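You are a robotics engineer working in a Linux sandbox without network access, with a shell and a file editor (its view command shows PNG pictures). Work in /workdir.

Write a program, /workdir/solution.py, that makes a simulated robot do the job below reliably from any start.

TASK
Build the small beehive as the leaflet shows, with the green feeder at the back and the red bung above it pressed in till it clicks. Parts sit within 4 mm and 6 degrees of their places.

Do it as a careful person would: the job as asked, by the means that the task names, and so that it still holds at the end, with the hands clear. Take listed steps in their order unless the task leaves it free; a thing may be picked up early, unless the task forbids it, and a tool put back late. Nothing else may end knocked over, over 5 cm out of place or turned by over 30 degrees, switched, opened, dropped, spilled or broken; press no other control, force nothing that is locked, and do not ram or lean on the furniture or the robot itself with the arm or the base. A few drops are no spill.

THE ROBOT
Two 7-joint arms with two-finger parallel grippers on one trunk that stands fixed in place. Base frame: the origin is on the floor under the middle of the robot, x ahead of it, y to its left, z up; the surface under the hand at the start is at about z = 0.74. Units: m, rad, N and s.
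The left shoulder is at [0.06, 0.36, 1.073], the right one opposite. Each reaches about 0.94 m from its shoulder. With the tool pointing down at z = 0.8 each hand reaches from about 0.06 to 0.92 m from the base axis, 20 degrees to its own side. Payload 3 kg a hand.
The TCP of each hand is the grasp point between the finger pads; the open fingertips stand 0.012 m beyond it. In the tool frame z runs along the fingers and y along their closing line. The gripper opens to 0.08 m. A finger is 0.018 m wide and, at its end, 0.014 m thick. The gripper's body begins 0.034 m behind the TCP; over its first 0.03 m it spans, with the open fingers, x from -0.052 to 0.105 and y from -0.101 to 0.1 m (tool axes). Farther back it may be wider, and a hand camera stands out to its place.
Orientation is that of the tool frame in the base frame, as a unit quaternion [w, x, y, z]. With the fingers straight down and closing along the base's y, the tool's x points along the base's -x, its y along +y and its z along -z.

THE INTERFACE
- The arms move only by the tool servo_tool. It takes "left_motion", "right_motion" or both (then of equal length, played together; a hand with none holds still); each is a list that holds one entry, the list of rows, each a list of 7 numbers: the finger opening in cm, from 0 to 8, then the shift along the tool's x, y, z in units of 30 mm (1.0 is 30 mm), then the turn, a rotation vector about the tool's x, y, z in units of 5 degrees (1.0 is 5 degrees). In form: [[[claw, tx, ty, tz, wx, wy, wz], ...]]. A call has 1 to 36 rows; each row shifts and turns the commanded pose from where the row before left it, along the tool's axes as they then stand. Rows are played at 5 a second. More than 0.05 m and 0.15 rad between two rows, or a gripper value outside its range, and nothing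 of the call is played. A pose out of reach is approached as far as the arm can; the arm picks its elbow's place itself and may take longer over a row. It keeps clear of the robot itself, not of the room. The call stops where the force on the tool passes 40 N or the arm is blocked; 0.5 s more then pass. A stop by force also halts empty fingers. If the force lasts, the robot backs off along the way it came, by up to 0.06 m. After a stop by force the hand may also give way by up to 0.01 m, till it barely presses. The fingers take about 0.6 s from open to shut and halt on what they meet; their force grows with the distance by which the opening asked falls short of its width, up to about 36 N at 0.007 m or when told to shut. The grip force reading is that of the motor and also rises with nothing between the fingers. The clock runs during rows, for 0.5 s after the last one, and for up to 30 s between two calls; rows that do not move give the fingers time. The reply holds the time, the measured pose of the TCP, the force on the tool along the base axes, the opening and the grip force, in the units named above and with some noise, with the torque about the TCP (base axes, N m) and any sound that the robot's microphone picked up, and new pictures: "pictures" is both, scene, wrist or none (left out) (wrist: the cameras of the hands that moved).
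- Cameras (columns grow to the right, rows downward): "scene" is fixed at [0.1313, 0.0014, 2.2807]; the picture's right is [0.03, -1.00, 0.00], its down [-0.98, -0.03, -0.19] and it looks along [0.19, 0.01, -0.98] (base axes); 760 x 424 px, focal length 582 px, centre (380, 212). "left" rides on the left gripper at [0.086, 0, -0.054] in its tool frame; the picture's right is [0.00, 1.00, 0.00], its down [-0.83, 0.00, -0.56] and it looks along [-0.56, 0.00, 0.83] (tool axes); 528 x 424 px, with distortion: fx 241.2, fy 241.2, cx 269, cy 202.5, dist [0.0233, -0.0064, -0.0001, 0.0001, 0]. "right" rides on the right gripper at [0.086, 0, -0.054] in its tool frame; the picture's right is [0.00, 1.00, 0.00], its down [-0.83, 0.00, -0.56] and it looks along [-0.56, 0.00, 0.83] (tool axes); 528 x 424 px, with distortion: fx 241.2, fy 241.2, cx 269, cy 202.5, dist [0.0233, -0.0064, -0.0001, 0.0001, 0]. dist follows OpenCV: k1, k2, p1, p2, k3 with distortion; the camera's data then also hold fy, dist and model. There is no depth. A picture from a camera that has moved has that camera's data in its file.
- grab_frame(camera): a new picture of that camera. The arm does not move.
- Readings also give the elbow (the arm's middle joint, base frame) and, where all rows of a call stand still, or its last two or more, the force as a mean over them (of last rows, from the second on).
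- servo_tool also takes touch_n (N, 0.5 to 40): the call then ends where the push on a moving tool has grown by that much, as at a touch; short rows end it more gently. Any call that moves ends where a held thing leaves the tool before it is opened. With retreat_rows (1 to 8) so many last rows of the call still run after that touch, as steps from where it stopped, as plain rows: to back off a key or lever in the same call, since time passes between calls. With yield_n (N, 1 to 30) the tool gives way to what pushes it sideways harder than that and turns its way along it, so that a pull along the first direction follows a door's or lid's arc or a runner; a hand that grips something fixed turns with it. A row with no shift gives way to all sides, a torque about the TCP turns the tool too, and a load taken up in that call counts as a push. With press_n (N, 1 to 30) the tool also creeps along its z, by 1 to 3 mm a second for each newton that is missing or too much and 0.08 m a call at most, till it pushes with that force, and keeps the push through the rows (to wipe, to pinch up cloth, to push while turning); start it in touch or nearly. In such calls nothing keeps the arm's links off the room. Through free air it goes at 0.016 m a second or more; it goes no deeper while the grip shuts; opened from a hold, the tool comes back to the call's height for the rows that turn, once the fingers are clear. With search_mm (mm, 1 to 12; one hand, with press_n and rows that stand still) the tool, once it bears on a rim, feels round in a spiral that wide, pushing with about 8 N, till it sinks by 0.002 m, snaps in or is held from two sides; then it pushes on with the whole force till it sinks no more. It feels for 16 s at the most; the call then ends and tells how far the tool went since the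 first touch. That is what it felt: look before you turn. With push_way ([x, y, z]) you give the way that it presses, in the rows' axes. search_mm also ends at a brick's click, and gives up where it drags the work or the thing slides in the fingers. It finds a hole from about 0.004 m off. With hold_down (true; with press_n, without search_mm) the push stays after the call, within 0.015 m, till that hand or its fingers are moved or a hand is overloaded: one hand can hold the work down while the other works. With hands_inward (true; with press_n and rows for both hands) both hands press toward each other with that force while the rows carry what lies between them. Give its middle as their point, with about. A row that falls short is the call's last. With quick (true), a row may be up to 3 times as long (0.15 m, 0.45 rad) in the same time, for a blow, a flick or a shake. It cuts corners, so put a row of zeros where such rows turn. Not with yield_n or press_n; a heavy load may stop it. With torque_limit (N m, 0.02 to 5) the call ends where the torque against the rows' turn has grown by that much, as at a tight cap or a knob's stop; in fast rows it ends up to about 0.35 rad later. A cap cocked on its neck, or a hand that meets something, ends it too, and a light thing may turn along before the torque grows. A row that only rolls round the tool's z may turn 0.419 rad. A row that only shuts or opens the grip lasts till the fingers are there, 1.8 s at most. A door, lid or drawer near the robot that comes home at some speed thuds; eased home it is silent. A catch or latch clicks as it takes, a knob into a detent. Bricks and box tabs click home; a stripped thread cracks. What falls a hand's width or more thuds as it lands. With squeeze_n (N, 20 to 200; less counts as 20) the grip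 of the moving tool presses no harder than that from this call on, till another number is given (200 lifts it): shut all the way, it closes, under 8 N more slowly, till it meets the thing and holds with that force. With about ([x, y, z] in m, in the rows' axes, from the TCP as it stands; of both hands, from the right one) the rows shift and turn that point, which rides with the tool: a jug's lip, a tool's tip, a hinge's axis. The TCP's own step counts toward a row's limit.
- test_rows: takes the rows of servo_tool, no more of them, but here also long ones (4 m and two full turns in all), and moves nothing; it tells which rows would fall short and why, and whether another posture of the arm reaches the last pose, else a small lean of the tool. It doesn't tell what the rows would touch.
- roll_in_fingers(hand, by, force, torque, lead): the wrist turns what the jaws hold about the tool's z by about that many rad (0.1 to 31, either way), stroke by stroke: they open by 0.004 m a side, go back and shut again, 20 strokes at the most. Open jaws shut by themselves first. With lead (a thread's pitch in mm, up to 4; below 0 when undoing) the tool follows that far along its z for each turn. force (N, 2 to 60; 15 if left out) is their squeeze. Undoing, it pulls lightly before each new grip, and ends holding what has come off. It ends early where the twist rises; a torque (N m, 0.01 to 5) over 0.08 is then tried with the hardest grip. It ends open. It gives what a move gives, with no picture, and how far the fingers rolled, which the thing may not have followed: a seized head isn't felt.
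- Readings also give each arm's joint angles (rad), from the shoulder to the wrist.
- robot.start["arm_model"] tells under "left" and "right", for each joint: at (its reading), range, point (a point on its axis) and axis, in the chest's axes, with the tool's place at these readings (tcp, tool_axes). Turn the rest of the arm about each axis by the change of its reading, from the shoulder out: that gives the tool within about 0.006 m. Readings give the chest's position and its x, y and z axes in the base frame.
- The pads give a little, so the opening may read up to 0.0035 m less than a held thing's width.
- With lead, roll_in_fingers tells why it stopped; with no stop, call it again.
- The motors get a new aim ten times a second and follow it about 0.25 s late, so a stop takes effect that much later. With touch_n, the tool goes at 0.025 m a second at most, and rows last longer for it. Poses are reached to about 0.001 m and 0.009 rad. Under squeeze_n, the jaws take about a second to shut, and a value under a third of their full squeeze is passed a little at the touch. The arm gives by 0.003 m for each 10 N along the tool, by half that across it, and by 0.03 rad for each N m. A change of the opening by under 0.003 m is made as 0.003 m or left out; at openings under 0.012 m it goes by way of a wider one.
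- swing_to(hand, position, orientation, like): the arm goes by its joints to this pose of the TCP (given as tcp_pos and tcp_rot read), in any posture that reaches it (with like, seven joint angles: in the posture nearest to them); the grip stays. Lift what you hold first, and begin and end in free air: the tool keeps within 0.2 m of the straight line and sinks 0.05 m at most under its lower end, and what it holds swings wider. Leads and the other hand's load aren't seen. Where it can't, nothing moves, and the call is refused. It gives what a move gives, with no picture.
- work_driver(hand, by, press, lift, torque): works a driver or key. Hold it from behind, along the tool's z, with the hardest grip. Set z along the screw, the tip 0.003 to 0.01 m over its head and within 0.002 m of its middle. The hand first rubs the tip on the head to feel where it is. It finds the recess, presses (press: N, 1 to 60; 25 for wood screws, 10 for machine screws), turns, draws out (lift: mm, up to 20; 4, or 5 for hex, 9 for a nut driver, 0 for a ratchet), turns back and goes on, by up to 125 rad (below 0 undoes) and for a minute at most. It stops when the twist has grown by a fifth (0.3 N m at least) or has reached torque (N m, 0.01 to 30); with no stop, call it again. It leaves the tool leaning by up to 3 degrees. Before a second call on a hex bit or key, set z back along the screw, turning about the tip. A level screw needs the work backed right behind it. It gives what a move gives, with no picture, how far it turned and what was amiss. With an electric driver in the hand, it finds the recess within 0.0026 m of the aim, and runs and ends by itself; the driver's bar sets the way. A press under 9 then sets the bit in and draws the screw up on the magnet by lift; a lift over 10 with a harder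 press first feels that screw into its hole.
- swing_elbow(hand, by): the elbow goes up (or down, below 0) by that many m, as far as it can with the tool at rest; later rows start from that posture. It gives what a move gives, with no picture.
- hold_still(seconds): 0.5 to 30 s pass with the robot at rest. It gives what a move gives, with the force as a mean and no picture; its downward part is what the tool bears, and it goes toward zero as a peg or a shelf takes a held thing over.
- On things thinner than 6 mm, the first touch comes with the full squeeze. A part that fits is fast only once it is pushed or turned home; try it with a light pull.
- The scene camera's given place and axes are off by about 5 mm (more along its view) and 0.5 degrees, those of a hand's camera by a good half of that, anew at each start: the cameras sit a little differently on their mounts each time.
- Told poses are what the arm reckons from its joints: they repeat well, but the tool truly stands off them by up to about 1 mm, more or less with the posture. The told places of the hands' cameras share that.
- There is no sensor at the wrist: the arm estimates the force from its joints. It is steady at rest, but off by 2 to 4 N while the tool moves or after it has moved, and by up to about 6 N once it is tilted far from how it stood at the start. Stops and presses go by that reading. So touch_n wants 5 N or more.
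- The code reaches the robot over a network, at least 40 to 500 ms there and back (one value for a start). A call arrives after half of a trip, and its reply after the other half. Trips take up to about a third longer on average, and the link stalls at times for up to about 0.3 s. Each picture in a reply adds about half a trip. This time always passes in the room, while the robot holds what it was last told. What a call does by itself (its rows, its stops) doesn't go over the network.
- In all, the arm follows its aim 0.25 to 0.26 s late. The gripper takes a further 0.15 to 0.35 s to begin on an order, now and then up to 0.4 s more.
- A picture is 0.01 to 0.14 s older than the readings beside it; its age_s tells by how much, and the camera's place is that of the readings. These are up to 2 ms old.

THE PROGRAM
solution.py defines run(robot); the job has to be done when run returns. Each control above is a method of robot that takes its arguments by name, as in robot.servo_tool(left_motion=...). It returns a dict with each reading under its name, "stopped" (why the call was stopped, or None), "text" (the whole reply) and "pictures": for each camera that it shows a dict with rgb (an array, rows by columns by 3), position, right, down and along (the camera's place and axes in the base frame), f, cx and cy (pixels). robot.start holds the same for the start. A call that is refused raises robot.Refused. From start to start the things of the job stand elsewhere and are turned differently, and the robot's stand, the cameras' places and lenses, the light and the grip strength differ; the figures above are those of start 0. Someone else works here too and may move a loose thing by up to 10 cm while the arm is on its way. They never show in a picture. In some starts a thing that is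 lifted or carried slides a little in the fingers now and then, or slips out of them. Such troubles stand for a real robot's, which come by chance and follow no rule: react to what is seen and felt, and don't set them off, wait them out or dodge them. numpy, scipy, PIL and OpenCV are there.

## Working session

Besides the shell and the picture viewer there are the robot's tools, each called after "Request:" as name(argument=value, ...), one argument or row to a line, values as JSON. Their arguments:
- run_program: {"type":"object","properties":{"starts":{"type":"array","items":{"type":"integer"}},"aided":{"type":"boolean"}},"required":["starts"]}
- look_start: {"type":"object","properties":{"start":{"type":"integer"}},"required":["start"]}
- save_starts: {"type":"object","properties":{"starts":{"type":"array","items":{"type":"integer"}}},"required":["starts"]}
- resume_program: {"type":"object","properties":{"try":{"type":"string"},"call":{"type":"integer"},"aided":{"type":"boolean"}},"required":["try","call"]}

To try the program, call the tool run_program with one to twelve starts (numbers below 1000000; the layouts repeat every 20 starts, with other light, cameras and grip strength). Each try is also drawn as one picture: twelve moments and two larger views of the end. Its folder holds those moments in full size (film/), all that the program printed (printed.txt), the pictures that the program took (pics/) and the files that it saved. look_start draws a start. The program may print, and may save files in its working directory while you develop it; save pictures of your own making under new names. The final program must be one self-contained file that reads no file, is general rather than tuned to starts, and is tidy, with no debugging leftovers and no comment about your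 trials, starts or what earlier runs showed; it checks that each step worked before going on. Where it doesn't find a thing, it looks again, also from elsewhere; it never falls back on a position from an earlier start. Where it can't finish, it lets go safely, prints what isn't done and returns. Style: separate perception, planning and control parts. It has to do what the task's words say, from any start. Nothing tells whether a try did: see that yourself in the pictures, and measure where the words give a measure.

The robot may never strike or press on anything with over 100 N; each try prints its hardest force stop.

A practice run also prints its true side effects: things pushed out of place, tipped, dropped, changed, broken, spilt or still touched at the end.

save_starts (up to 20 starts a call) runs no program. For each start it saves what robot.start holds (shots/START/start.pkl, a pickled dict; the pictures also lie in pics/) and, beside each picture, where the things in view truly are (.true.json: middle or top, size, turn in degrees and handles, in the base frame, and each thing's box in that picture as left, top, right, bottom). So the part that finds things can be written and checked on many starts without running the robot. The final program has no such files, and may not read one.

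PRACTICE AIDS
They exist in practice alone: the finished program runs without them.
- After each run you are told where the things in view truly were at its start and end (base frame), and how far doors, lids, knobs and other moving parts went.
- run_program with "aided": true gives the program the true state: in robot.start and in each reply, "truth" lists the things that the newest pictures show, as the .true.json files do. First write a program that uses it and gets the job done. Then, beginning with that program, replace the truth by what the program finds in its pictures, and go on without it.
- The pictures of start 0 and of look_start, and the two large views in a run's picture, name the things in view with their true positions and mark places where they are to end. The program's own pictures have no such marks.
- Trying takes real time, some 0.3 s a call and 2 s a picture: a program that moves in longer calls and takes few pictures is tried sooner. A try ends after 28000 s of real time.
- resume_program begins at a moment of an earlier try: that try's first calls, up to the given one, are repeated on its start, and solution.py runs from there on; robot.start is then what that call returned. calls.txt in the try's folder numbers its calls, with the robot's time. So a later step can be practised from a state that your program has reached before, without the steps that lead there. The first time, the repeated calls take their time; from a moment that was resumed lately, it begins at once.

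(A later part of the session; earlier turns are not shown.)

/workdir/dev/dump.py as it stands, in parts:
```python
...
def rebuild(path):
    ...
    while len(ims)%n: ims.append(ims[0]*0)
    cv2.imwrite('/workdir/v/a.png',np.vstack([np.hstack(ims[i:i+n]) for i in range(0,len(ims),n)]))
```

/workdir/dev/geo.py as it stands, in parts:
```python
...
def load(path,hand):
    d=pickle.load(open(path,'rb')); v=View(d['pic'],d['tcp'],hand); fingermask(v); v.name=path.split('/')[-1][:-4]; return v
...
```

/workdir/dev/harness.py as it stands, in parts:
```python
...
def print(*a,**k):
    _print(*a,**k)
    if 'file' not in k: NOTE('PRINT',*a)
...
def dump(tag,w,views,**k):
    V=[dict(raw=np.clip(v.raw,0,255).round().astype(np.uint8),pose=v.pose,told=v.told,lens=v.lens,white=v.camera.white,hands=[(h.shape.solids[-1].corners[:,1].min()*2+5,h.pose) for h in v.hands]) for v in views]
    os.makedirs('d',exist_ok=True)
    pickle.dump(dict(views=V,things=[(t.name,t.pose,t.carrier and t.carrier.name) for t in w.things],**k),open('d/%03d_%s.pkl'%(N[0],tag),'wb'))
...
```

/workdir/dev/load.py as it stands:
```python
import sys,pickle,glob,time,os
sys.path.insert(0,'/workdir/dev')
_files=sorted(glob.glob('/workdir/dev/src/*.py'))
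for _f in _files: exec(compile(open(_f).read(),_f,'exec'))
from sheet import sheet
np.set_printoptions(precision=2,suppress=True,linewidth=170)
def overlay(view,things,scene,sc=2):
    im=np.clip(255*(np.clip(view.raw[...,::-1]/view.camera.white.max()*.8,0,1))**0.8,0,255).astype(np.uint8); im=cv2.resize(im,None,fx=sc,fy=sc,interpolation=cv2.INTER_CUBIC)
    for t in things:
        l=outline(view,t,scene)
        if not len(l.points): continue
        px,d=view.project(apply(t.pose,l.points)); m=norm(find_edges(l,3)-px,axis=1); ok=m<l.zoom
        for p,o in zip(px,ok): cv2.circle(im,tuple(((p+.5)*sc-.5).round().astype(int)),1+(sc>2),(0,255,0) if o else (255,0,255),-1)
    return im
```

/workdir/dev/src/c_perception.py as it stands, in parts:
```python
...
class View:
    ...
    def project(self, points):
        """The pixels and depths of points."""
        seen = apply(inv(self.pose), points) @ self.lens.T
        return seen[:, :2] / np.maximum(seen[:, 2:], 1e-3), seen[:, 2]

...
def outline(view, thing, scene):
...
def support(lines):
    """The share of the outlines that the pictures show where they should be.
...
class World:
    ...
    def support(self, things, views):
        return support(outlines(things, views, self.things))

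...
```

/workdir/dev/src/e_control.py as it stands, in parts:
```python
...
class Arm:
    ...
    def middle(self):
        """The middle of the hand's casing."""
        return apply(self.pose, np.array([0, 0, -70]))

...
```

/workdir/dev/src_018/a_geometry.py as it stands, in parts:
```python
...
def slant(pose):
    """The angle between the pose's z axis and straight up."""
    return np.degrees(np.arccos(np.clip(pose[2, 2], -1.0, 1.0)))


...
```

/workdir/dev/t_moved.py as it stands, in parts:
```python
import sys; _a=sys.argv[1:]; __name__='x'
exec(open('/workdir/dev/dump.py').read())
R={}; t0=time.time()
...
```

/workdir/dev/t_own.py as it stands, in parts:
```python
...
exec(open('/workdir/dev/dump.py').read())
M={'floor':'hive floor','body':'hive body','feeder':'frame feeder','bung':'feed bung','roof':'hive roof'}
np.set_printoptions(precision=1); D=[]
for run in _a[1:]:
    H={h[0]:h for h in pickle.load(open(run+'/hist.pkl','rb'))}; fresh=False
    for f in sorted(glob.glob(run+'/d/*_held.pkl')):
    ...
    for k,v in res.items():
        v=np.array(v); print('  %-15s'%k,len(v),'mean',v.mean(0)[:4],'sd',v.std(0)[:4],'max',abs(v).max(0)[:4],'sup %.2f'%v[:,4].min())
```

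```bash
cd /workdir; cat > dev/fallen.py <<'E'
"""fallen.py runs... : each injected/real drop, where the part truly lay and what was found"""
import sys; _a=sys.argv[1:]; __name__='x'
exec(open('/workdir/dev/dump.py').read())
M={'floor':'hive floor','body':'hive body','feeder':'frame feeder','bung':'feed bung','roof':'hive roof'}
np.set_printoptions(precision=0); ims=[]
for run in _a:
    H={h[0]:h for h in pickle.load(open(run+'/hist.pkl','rb'))}; seen=[]
    for f in sorted(glob.glob(run+'/d/*_fallen.pkl')):
        n=int(os.path.basename(f)[:3]); w,V,t,d=rebuild(f)
        T=[x for k in range(n-5,n+1) for x in H[k][2].get('truth',[]) if x['name']==M.get(t.name,t.name)]
        tr=min(T,key=lambda x:norm(np.array(x['centre'])*1000-t.middle)) if T else dict(centre=[0,0,0],tilt=-1)
        c=np.array(tr['centre'])*1000; key=(t.name,*(c//4),*(t.middle//5))
        if key in seen: continue
        seen.append(key); s=w.support([t],V)
        print(run[-7:],n,t.name,len(V),'true',c,tr.get('tilt'),'found err',t.middle-c,'tilt %d'%slant(t.pose),'sup %.2f'%s)
        if slant(t.pose)>5 or norm(t.middle-c)>3:
            v=max(V,key=lambda v:len(outline(v,t,w.things).points)); im=overlay(v,[t],w.things,2); h=150
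            p=np.clip(v.project(t.middle[None])[0][0]*2,h,np.multiply(v.size,2)-h).astype(int); im=im[p[1]-h:p[1]+h,p[0]-h:p[0]+h].copy()
            cv2.putText(im,'%s:%d'%(run.split('start')[1],n),(5,20),0,.6,(0,255,255),2); ims.append(im)
while len(ims)%5: ims.append(ims[0]*0)
if ims: cv2.imwrite('/workdir/v/a.png',np.vstack([np.hstack(ims[i:i+5]) for i in range(0,len(ims),5)]))
E
python dev/fallen.py runs/020_start*
```

```text
_start0 81 body 3 true [630. 212. 852.] 0 found err [ 1. -0.  0.] tilt 0 sup 0.78
_start0 179 comb frame 3 true [458.  96. 747.] 89 found err [ 2. -0.  1.] tilt 89 sup 0.81
_start0 303 crown board 3 true [341.  63. 751.] 0 found err [ 2.  0. -0.] tilt 0 sup 0.85
_start0 337 crown board 3 true [342.  64. 751.] 0 found err [ 1.  0. -0.] tilt 0 sup 0.84
_start1 75 body 3 true [804. 365. 796.] 0 found err [0. 1. 0.] tilt 0 sup 0.76
_start1 96 body 3 true [719. 384. 811.] 90 found err [-0. -0.  1.] tilt 90 sup 0.90
start13 130 feeder 3 true [612. 401. 747.] 90 found err [-1. -1.  1.] tilt 91 sup 0.72
start14 131 comb frame 3 true [601. 404. 747.] 89 found err [-1. -0. -1.] tilt 88 sup 0.87
start14 219 comb frame 3 true [455. 363. 793.] 0 found err [ 0.  1. -0.] tilt 1 sup 0.77
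start14 306 crown board 3 true [473. -16. 751.] 0 found err [-0. -0. -1.] tilt 0 sup 0.95
start14 354 crown board 3 true [478. -69. 751.] 0 found err [-1. -1. -1.] tilt 0 sup 0.96
start14 404 bung 3 true [627.  80. 750.] 0 found err [-0.  1. -1.] tilt 0 sup 0.89
start15 52 entrance block 3 true [441. 404. 748.] 0 found err [-0. -0. -1.] tilt 0 sup 0.96
start15 87 entrance block 3 true [584.  38. 785.] 96 found err [-2. -0.  2.] tilt 96 sup 0.93
start15 205 comb frame 3 true [768. 132. 747.] 89 found err [ 0.  1. -1.] tilt 88 sup 0.89
start16 54 entrance block 3 true [571.  52. 776.] 0 found err [-1. -0.  0.] tilt 3 sup 0.90
start16 125 body 3 true [801. 286. 796.] 0 found err [-2.  1. -0.] tilt 0 sup 0.70
start16 255 comb frame 3 true [633.  22. 893.] 27 found err [-2.  0.  0.] tilt 26 sup 0.68
start16 332 comb frame 3 true [585. 164. 763.] 87 found err [-1. -0. -0.] tilt 87 sup 0.75
start18 80 body 3 true [772. 206. 819.] 18 found err [-1. -0.  1.] tilt 17 sup 0.72
start18 184 comb frame 3 true [532. 211. 793.] 0 found err [-6. -1.  1.] tilt 0 sup 0.86
start18 203 comb frame 3 true [532. 211. 793.] 0 found err [-5. -1.  1.] tilt 0 sup 0.74
start18 321 comb frame 3 true [679. 161. 783.] 0 found err [ 0.  4. -0.] tilt 0 sup 0.25
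start18 339 comb frame 3 true [679. 161. 783.] 0 found err [ 0.  4. -0.] tilt 0 sup 0.27
_start2 82 body 3 true [672. 253. 818.] 20 found err [-0. -0.  0.] tilt 19 sup 0.77
_start2 180 comb frame 3 true [521. 276. 842.] 95 found err [-0. -0.  1.] tilt 95 sup 0.79
_start2 365 queen cage 3 true [401.  -1. 750.] 83 found err [0. 1. 1.] tilt 82 sup 0.87
_start2 392 queen cage 3 true [537. -48. 750.] 83 found err [-1. -1.  1.] tilt 86 sup 0.94
_start5 110 feeder 3 true [623. 282. 783.] 0 found err [-1. -1. -0.] tilt 0 sup 0.79
_start6 52 entrance block 3 true [629. 425. 747.] 90 found err [-1. -0.  0.] tilt 0 sup 0.88
_start6 115 entrance block 3 true [462.  39. 790.] 90 found err [-0. -1. -1.] tilt 1 sup 0.75
_start6 133 entrance block 3 true [459.  39. 789.] 90 found err [-0. -1. -1.] tilt 1 sup 0.74
_start6 198 entrance block 3 true [457.  33. 786.] 90 found err [-2. -1.  0.] tilt 95 sup 0.88
_start6 362 comb frame 3 true [492.  64. 904.] 89 found err [-0. -0. -0.] tilt 88 sup 0.81
_start6 426 comb frame 3 true [545. 173. 749.] 86 found err [-1. -0. -0.] tilt 85 sup 0.79
_start7 111 feeder 3 true [405. 186. 849.] 36 found err [ 0. -0. -0.] tilt 36 sup 0.70
_start7 258 crown board 3 true [ 431. -190.  766.] 9 found err [-0.  1. -1.] tilt 9 sup 0.91
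_start7 292 crown board 3 true [ 412. -234.  751.] 0 found err [ 0.  2. -0.] tilt 0 sup 0.97
_start7 453 roof 3 true [ 707. -194.  780.] 151 found err [-0.  1.  1.] tilt 151 sup 0.91
_start9 135 comb frame 3 true [494. 262. 779.] 31 found err [1. 1. 0.] tilt 31 sup 0.73
_start9 160 comb frame 3 true [587. 343. 747.] 89 found err [-0. -1. -0.] tilt 89 sup 0.85
_start9 253 comb frame 3 true [428. 436. 793.] 0 found err [-1.  2. -0.] tilt 2 sup 0.71
_start9 301 comb frame 3 true [433. 405. 752.] 89 found err [-0. -1.  1.] tilt 87 sup 0.85
```

View /workdir/v/a.png

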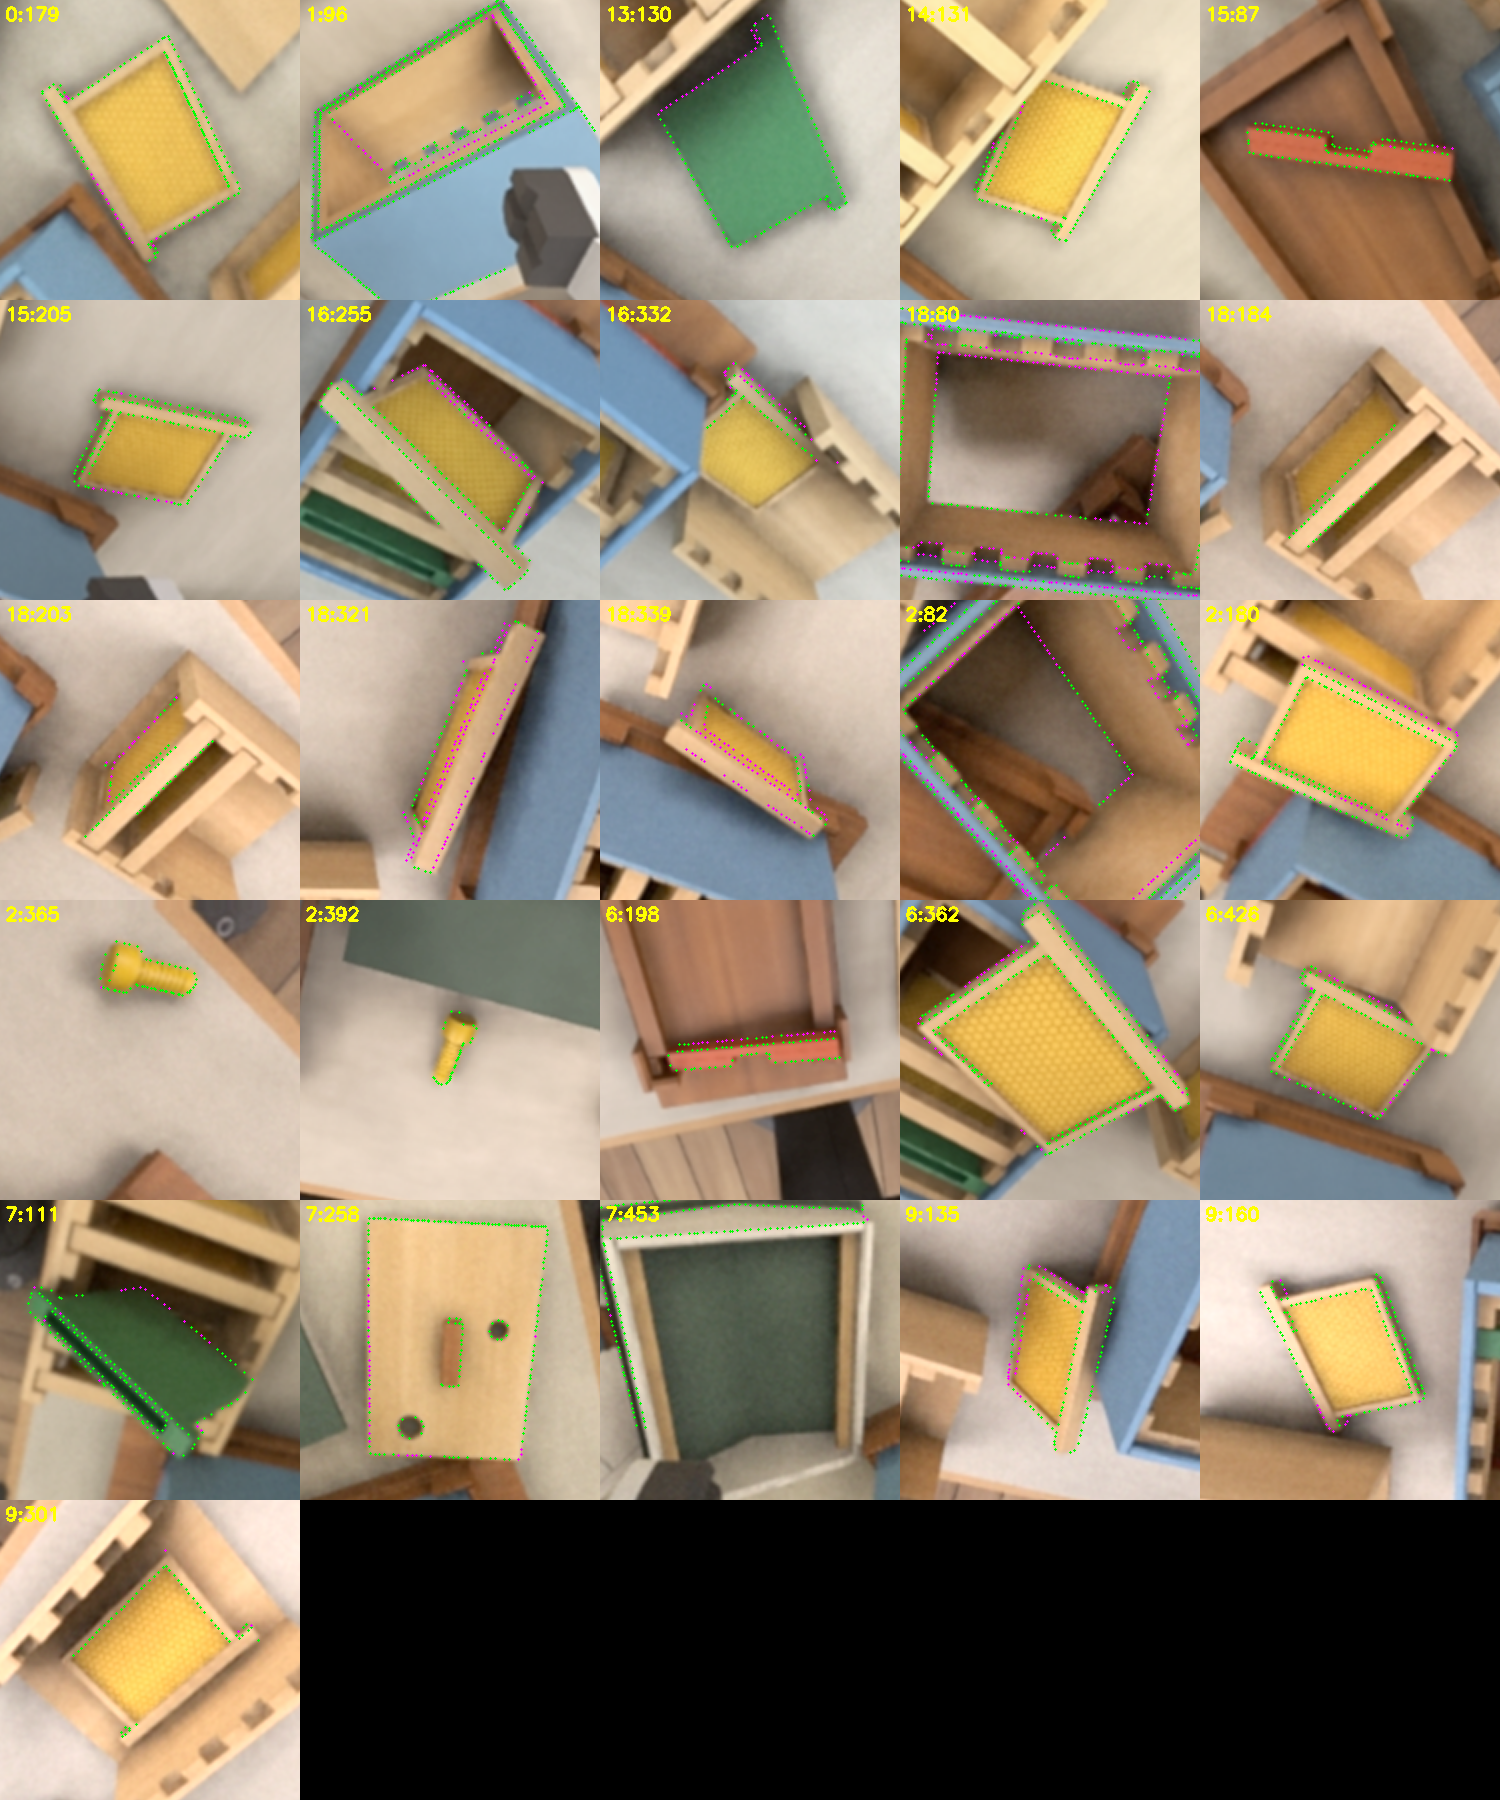

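```bash
cd /workdir; cat > dev/slips2.py <<'E'
import sys,pickle,numpy as np
np.set_printoptions(precision=0,suppress=True,linewidth=200)
for run in sys.argv[1:]:
    try: H=pickle.load(open(run+'/hist.pkl','rb'))
    except Exception: continue
    for i,(n,name,r,held) in enumerate(H):
        s=r.get('stopped') or ''
        if 'left the tool' in s:
            side='left' if 'left hand' in s else 'right'; j=i
            while H[j-1][3]: j-=1
            R=[h[2] for h in H[j-2:i+1] if side+'_tcp_pos' in h[2]]; p0=np.array(R[0][side+'_tcp_pos'])
            print(run[5:],n,held and held[0][1],s.split(':')[0][11:18],*['%.1fs%s'%(x['time']-R[0]['time'],(np.array(x[side+'_tcp_pos'])-p0)*1000) for x in R[1:]])
E
python dev/slips2.py runs/01[2-8]_start* runs/020_start*; grep -h "left the tool" runs/019_start*/calls.txt | cut -c1-200 | head; grep -h "INJECTED" runs/020*/log.txt | wc -l
```

```text
014_start1 103 feeder row 6 ( 0.8s[0. 0. 0.] 2.4s[ 0. -0. 22.]
014_start5 225 crown board row 7 ( 1.1s[0. 0. 0.] 3.3s[ 0. -0. 25.]
015_start1 126 comb frame row 7 ( 2.2s[ 0. -1. 25.] 6.0s[  1.  -0. 167.] 7.9s[138. -89. 167.]
015_start2 333 bung row 7 ( 1.9s[-0. -1. 25.]
015_start5 74 body row 10  3.0s[ 1.  1. 25.] 5.6s[  1.  -0. 113.]
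015_start6 209 comb frame row 7 ( 2.5s[ 1.  0. 26.]
015_start6 379 crown board row 30  2.6s[ 0. -1. 25.] 6.8s[  0.  -1. 180.] 10.2s[ 81. 215. 180.] 11.6s[ 82. 215. 174.] 15.5s[ 82. 213. 161.] 16.9s[ 82. 213. 156.] 18.7s[ 80. 214. 173.] 19.9s[ 81. 213. 173.] 23.8s[ 81. 213. 161.] 25.4s[ 81. 214. 155.] 27.2s[ 81. 213. 174.] 28.3s[ 81. 213. 173.] 32.2s[ 82. 213. 161.] 33.7s[ 81. 212. 156.] 35.6s[ 82. 212. 173.] 36.7s[ 81. 213. 172.] 40.5s[ 81. 214. 161.] 41.9s[ 81. 214. 157.] 43.8s[ 80. 215. 173.] 45.0s[ 80. 213. 173.] 48.7s[ 82. 213. 160.] 50.1s[ 82. 213. 157.] 51.9s[ 82. 213. 173.] 53.0s[ 81. 213. 172.] 57.0s[ 80. 215. 161.] 58.6s[ 80. 214. 155.] 60.4s[ 80. 213. 173.] 61.6s[ 81. 214. 172.] 65.6s[ 82. 211. 161.] 67.1s[ 81. 212. 156.] 68.9s[ 82. 211. 172.] 70.1s[ 82. 213. 173.] 74.1s[ 82. 215. 161.] 75.7s[ 82. 215. 156.] 77.6s[ 81. 215. 172.] 78.8s[ 82. 215. 180.] 82.5s[  1.  -0. 179.] 89.0s[ 1.  2. 37.]
018_start1 222 crown board row 4 ( 2.1s[-0. -0. 25.] 3.4s[ 0.  1. 61.]
018_start2 120 comb frame row 7 ( 2.1s[ 1.  0. 25.]
018_start2 211 comb frame row 7 ( 2.0s[ 0.  0. 25.]
018_start6 179 comb frame row 5 ( 2.7s[ 0. -1. 26.] 4.3s[ 0. -0. 64.]
020_start14 211 comb frame row 7 ( 2.7s[-0.  0. 26.] 4.8s[ 0. -1. 87.]
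020_start14 321 crown board row 7 ( 2.8s[-1. -0. 25.]
020_start16 118 body row 4 ( 3.1s[ 1.  1. 25.] 4.4s[ 1.  0. 60.]
020_start2 380 queen cage row 21  2.1s[ 1. -1. 24.] 6.8s[ -1.  -2. 199.] 11.4s[104. -12. 248.]
020_start9 148 comb frame row 14  2.3s[ 0.  0. 25.] 6.3s[ -1.  -1. 178.] 9.4s[113. -15. 184.]
020_start9 245 comb frame row 8 ( 2.2s[ 0. -0. 25.] 4.1s[ 0. -1. 95.]
020_start9 291 comb frame row 6 ( 2.2s[ 0. -0. 25.] 6.2s[ 1. -0. 25.] 9.9s[ -0.   1. 168.] 11.4s[  45. -130.  168.]
24
```

```bash
cd /workdir; ls; ls dev dev/src; wc -l dev/src/*; cat dev/build.sh; cat dev/sol_harness.py; cat dev/faults.py
```

```text
__pycache__
dev
pics
runs
shots
solution.py
start0
v
dev:
X.pkl
__pycache__
build.sh
col.pkl
colstat.py
ctl0.py
dims.py
dump.py
exp0.py
fallen.py
faults.py
geo.py
grade.py
harness.py
layouts.py
lib0.py
load.py
margins.py
models.py
mont.py
ov.py
refit.py
resid.py
seq.py
sheet.py
slips.py
slips2.py
sol_harness.py
src
src_015
src_018
t_all.py
t_cage.py
t_col.py
t_ent.py
t_held.py
t_hole.py
t_inhand.py
t_moved.py
t_nom.py
t_own.py
t_pad.py
t_plan.py
t_survey.py
t_tip.py
truth.py
zoom.py

dev/src:
a_geometry.py
b_shapes.py
c_perception.py
d_planning.py
e_control.py
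f_job.py
  214 dev/src/a_geometry.py
  121 dev/src/b_shapes.py
  663 dev/src/c_perception.py
  358 dev/src/d_planning.py
  131 dev/src/e_control.py
  431 dev/src/f_job.py
 1918 total
#!/bin/bash
# concatenates the sources into the self-contained solution.py
cat /workdir/dev/src/*.py | grep -v 'NOTE(' > /workdir/solution.py
python -m py_compile /workdir/solution.py && wc -l /workdir/solution.py && awk 'length>100' /workdir/solution.py | wc -l
exec(compile(open('/workdir/dev/harness.py').read(),'/workdir/dev/harness.py','exec'))
# practice only: opens the fingers in mid-carry, to practise finding and picking up dropped parts
DROPS=[[0,3,8],[1,4,9],[2,7,10],[5,6,0],[3,8,9],[2,4,1]]   # indices into Builder.parts
def fault(proxy,k):
    b=B[0]
    if not DROPS or not b: return None
    if not FAULT:
        seed=int(abs(sum(proxy.start['left_tcp_pos'])+3*sum(proxy.start['right_tcp_pos']))*1e4)+SEED
        FAULT['rng']=np.random.default_rng(seed); FAULT['todo']=[b.parts[i] for i in DROPS[FAULT['rng'].integers(len(DROPS))]]
        NOTE('FAULTS',[p.name for p in FAULT['todo']])
    side='left' if 'left_motion' in k else 'right'; arm=b.arms[side]; rows=k[side+'_motion'][0]
    if arm.held not in FAULT['todo'] or 'touch_n' in k: return None
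    if norm(np.sum(rows,axis=0)[1:3])*30<80 or len(rows)<4: return None
    FAULT['todo'].remove(arm.held); at=int(FAULT['rng'].integers(0,len(rows)-1))
    new=[list(r) for r in rows[:at+2]]+[[0.]*7 for _ in range(2)]
    for r in new[at:]: r[0]=(arm.grip.width+14)/10
    new+=[[0.]*7 for _ in range(5)]
    r=dict(proxy.r.servo_tool(**{side+'_motion':[new[:36]]},pictures='none')); r['stopped']='INJECTED drop at row %d of %d'%(at,len(rows))
    return r
SEED=0
```

```bash
cd /workdir/dev/src; cat a_geometry.py b_shapes.py
```

```text
"""Builds the small beehive of the leaflet with two arms and their hand cameras.

Lengths are in mm and angles in degrees. A pose is a 4 x 4 matrix, in the base frame unless
its name says otherwise. The file runs from the bottom layer up: geometry, the shapes of the
parts, perception, planning, control, and last the job itself.
"""
import re
from collections import namedtuple
from contextlib import suppress
from functools import cached_property, lru_cache
from itertools import islice, product

import cv2
import numpy as np
from numpy.linalg import inv, norm
from scipy.ndimage import gaussian_filter
from scipy.spatial.transform import Rotation


# ==========================================================================================
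# Geometry
# ==========================================================================================

def shift(x=0.0, y=0.0, z=0.0):
    pose = np.eye(4)
    pose[:3, 3] = x, y, z
    return pose


def turn(x=0.0, y=0.0, z=0.0):
    """The pose that turns by this rotation vector."""
    pose = np.eye(4)
    pose[:3, :3] = cv2.Rodrigues(np.radians([x, y, z]))[0]
    return pose


def motion(six):
    """The pose with this shift and rotation vector."""
    return shift(*six[:3]) @ turn(*six[3:])


def offset(first, second):
    """Shift and rotation vector from one pose to another, in the axes of the first."""
    step = inv(first) @ second
    return np.r_[step[:3, 3], Rotation.from_matrix(step[:3, :3]).as_rotvec(degrees=True)]


def apply(pose, points):
    return points @ pose[:3, :3].T + pose[:3, 3]


def raised(pose, height):
    return shift(z=height) @ pose


def wrap(angle):
    return (angle + 180.0) % 360.0 - 180.0


def bearing(vector):
    return np.degrees(np.arctan2(vector[1], vector[0]))


def slant(pose):
    """The angle between the pose's z axis and straight up."""
    return np.degrees(np.arccos(np.clip(pose[2, 2], -1.0, 1.0)))


class Solid:
    """A convex body of one material between two polygons with equally many corners."""

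    def __init__(self, first, second, material):
        self.material = material
        self.corners = np.vstack([first, second]).astype(float)
        count = len(first)
        ring = np.arange(count)
        following = np.roll(ring, -1)
        faces = [ring, ring + count, *np.c_[ring, following, following + count, ring + count]]
        self.faces = [self.corners[face] for face in faces]
        self.planes = np.array([self._plane(face) for face in self.faces])
        ends = np.r_[ring, ring + count, ring], np.r_[following, following + count, ring + count]
        self.edges = np.stack([self.corners[ends[0]], self.corners[ends[1]]], axis=1)

    def _plane(self, polygon):
        middle = polygon.mean(axis=0)
        normal = np.cross(polygon - middle, np.roll(polygon, -1, axis=0) - middle).sum(axis=0)
        normal *= np.sign(normal @ (middle - self.corners.mean(axis=0))) / norm(normal)
        return np.r_[normal, normal @ middle]

    def contains(self, points):
        return np.all(points @ self.planes[:, :3].T < self.planes[:, 3], axis=1)

    def meet(self, origin, rays):
        """How far along each ray it enters the solid (inf if never), and through which face."""
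        rate = self.planes[:, :3] @ rays.T
        rate[rate == 0] = 1e-12
        reach = (self.planes[:, 3] - self.planes[:, :3] @ origin)[:, None] / rate
        entries = np.where(rate < 0, reach, -np.inf)
        entry, leave = entries.max(axis=0), np.where(rate > 0, reach, np.inf).min(axis=0)
        return np.where((0 < entry) & (entry < leave), entry, np.inf), entries.argmax(axis=0)


def prism(polygon, axis, low, high, material):
    """A polygon drawn out along one axis (0, 1 or 2)."""
    return Solid(*(np.insert(np.array(polygon, float), axis, at, axis=1) for at in (low, high)),
                 material)


def box(x0, x1, y0, y1, z0, z1, material):
    return prism([(x0, y0), (x1, y0), (x1, y1), (x0, y1)], 2, z0, z1, material)


def cone(lower_radius, upper_radius, z0, z1, material, x=0.0, y=0.0):
    angles = np.linspace(0, 2 * np.pi, 28, endpoint=False)
    rims = ([(x + radius * np.cos(a), y + radius * np.sin(a), z) for a in angles]
            for radius, z in ((lower_radius, z0), (upper_radius, z1)))
    return Solid(*rims, material)


class Shape:
    """A rigid thing as convex solids. Turned by `period` about its z, it is the same again."""

    def __init__(self, solids, period=180):
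        self.solids, self.period = solids, period
        self.corners = np.vstack([solid.corners for solid in solids])
        self.low, self.high = self.corners.min(axis=0), self.corners.max(axis=0)
        self.middle = (self.low + self.high) / 2
        self.radius = norm(self.corners - self.middle, axis=1).max()

    @cached_property
    def edge_points(self):
        """Points about 1.5 mm apart on all edges, and the direction of the edge at each."""
        points, ways = [], []
        for start, end in np.vstack([solid.edges for solid in self.solids]):
            length = norm(end - start)
            count = max(1, int(length / 1.5))
            points.append(start + np.outer((np.arange(count) + 0.5) / count, end - start))
            ways.append(np.tile((end - start) / length, (count, 1)))
        return np.vstack(points), np.vstack(ways)

    @cached_property
    def skin(self):
        """Points strewn evenly over the outer faces, with their normals and materials."""
        chance, share = np.random.default_rng(0), min(6, self.radius / 10) ** 2
        found = []
        for solid in self.solids:
            for face, plane in zip(solid.faces, solid.planes):
                for second, third in zip(face[1:], face[2:]):
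                    area = norm(np.cross(second - face[0], third - face[0])) / 2
                    mixes = chance.dirichlet((1, 1, 1), int(area / share + chance.random()))
                    found += [(point, plane[:3], solid.material)
                              for point in mixes @ [face[0], second, third]]
        points, normals, materials = map(np.array, zip(*found))
        covered = np.any([solid.contains(points + normals / 100) for solid in self.solids], axis=0)
        order = chance.permutation(np.flatnonzero(~covered))
        return points[order], normals[order], materials[order]

    @cached_property
    def cloud(self):
        """Points on the edges and faces, for keeping the hand clear of them."""
        points, normals, _ = self.skin
        return np.vstack([self.edge_points[0][::2], points[normals[:, 2] > -0.5]])

    def symmetries(self):
        return [turn(z=angle) for angle in range(0, 360, self.period or 15)]


class Thing:
    """A shape, where it is believed to be, and the thing that it sits in (if any)."""

    def __init__(self, name, shape, pose=None, carrier=None):
        self.name, self.shape, self.pose, self.carrier = name, shape, pose, carrier

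    @property
    def middle(self):
        return apply(self.pose, self.shape.middle)

    @property
    def heights(self):
        return apply(self.pose, self.shape.corners)[:, 2]


def cast(things, origin, rays):
    """Depth, material and upward part of the surface normal where rays first meet a thing."""
    depth, upward = np.full(len(rays), np.inf), np.ones(len(rays))
    material = np.full(len(rays), "table", dtype=object)
    units = rays / norm(rays, axis=1, keepdims=True)
    for thing in things:
        near = np.flatnonzero(
            norm(np.cross(units, thing.middle - origin), axis=1) < thing.shape.radius)
        if not near.size:
            continue
        own_origin, own_rays = apply(inv(thing.pose), origin), rays[near] @ thing.pose[:3, :3]
        for solid in thing.shape.solids:
            distance, face = solid.meet(own_origin, own_rays)
            first = distance < depth[near] - 1e-6
            hit = near[first]
            depth[hit], material[hit] = distance[first], solid.material
            upward[hit] = solid.planes[face[first], :3] @ thing.pose[2, :3]
    return depth, material, upward


def from_above(things, xs, ys):
    """Height (-inf where there is nothing) and material of the things at these places."""
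    far = 1e6
    rays = np.c_[xs - xs.mean(), ys - ys.mean(), np.full(len(xs), -far)] / far
    depth, material, _ = cast(things, np.array([xs.mean(), ys.mean(), far]), rays)
    return far - depth, material


def distance_to_segment(point, start, end):
    """As seen from above."""
    way, to_point = (end - start)[:2], (point - start)[:2]
    return norm(to_point - way * np.clip(to_point @ way / max(way @ way, 1e-9), 0, 1))


# ==========================================================================================
# The parts and the hand. Each part stands on z = 0 of its own frame; +y is the hive's back.
# ==========================================================================================

SIDES = (-1, 1)
SLOT_PITCH = 34.0


def floor_shape():
    solids = [box(-80, 80, -144.6, 109.7, 14, 28, "brown"),
              box(-57.5, 57.5, 87, 101, 28, 44, "brown")]
    for s in SIDES:
        solids += [box(s * 50, s * 76, -143.6, 108.7, 0, 14, "brown"),
                   box(s * 57.5, s * 71.5, -85.8, 101, 28, 44, "brown"),
                   box(s * 65.5, s * 71.5, -101, -85.8, 28, 42.3, "brown")]
    for s, e in product(SIDES, SIDES):
        guide = np.array([(0, 28), (7.7, 28), (7.7, 55), (3, 55), (0, 52)])
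        solids += [prism((guide + (72.5, 0)) * (s, 1), 1, e * 75.2, e * 110, "brown"),
                   prism((guide + (102, 0)) * (e, 1), 0, s * 52, s * 72.7, "brown")]
    return Shape(solids, period=360)


def entrance_shape():
    return Shape([box(-64.5, 64.5, -7, 7, 8.3, 15.4, "red"),
                  *(box(s * 14.3, s * 64.5, -7, 7, 0, 8.3, "red") for s in SIDES)])


def rack_solids(bottom, top):
    """Two notched walls on which five frames hang."""
    solids = []
    for s in SIDES:
        solids.append(box(s * 57.5, s * 65.5, -87, 87, 0, bottom, "pine"))
        for middle in np.arange(-2.5, 3) * SLOT_PITCH:
            tooth = np.array([(-9, bottom), (-9, top - 2), (-7, top),
                              (7, top), (9, top - 2), (9, bottom)]) + (middle, 0)
            solids.append(prism(tooth, 0, s * 57.5, s * 65.5, "pine"))
    return solids


def body_shape():
    solids = rack_solids(93.3, 105.3)
    wall = np.array([(0, 0), (6, 0), (6, 113.3), (1.4, 113.3), (0, 111.8)])
    for s in SIDES:
        solids += [prism((wall + (65.5, 0)) * (s, 1), 1, -101, 101, "blue"),
                   prism((wall + (95, 0)) * (s, 1), 0, -71.5, 71.5, "blue"),
                   box(-65.5, 65.5, s * 87, s * 95, 0, 105.3, "pine")]
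    return Shape(solids)


def stand_shape():
    solids = [box(-71.5, 71.5, -87, 87, 0, 5, "pine")]
    for s in SIDES:
        solids += [box(s * 57.4, s * 65.5, -87, 87, 5, 86, "pine"),
                   box(s * 65.5, s * 71.5, -87, 87, 5, 98, "pine")]
        for middle in np.arange(-2.5, 3) * SLOT_PITCH:
            y0, y1 = np.clip([middle - 8.6, middle + 8.6], -87, 87)
            solids.append(box(s * 57.4, s * 65.5, y0, y1, 86, 98, "pine"))
    return Shape(solids)


def comb_shape():
    return Shape([box(-64.5, 64.5, -7.5, 7.5, 76, 86, "pine"),
                  box(-46.5, 46.5, -6, 6, 0, 6, "pine"),
                  box(-46.5, 46.5, -3, 3, 6, 76, "wax"),
                  *(box(s * 46.5, s * 52.5, -6, 6, 0, 76, "pine") for s in SIDES)])


def feeder_shape():
    return Shape([box(-64.5, 64.5, -7.5, 7.5, 76, 86, "green"),
                  box(-52.5, 52.5, -7.5, 7.5, 0, 76, "green"),
                  box(-49.3, 49.3, -4.4, 4.4, 84, 86.02, "trough")])


FEED_HOLE, CAGE_HOLE = (30.0, 68.2), (-36.0, -17.1)


def board_shape():
    return Shape([box(-64.7, 64.7, -94.3, 94.3, 0, 5.6, "pine"),
                  box(-6.6, 6.6, -24.6, 24.6, 5.6, 22.4, "brown"),
                  cone(10.3, 10.3, 4, 5.62, "hole", *FEED_HOLE),
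                  cone(7.5, 7.5, 4, 5.62, "hole", *CAGE_HOLE)], period=360)


def cage_shape():
    return Shape([cone(4, 6.6, 0, 3, "yellow"), cone(6.6, 6.6, 3, 40.8, "yellow"),
                  cone(11.6, 11.6, 40.8, 55.6, "yellow")], period=0)


def bung_shape():
    return Shape([cone(9.8, 9.8, 0, 6, "cork"), cone(14, 14, 6, 18.4, "crimson"),
                  cone(14, 12, 18.4, 20.2, "crimson")], period=0)


def roof_shape():
    return Shape([box(-7.7, 7.7, -115.5, 115.5, 62, 81.8, "slate"),
                  prism([(-80, 0), (80, 0), (80, 36), (0, 61.6), (-80, 36)], 1, -110, 110, "white"),
                  *(prism([(0, 67.6), (s * 87, 39.5), (s * 87, 33.8), (0, 61.9)],
                          1, -116.3, 116.3, "slate") for s in SIDES)])


def block_shape():
    return Shape([box(-25, 25, -25, 25, 0, 30, "pine"), cone(8, 8, 28, 30.02, "dark")], period=90)


def hand_boxes(opening):
    """Fingers, casing, camera and wrist as rows (x0, x1, y0, y1, z0, z1) in the tool frame."""
    boxes = [(-25, 25, -101, 101, -100, -34), (-52, -20, -17, 17, -100, -38),
             (20, 108, -16, 16, -100, -50), (-50, 50, -50, 50, -300, -100)]
    for s, (thickness, tip) in product(SIDES, ((14.5, 12), (18.5, -3), (22.5, -9), (27, -15))):
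        faces = sorted([s * opening / 2, s * (opening / 2 + thickness)])
        boxes.append((-9, 9, *faces, -34, tip))
    return np.array(boxes, float)


@lru_cache(maxsize=None)
def hand_shape(opening):
    """The hand with a margin round it, for leaving out what it hides in a picture."""
    grown = hand_boxes(opening) + np.tile([-2.5, 2.5], 3)
    return Shape([box(*limits, "robot") for limits in grown])
```

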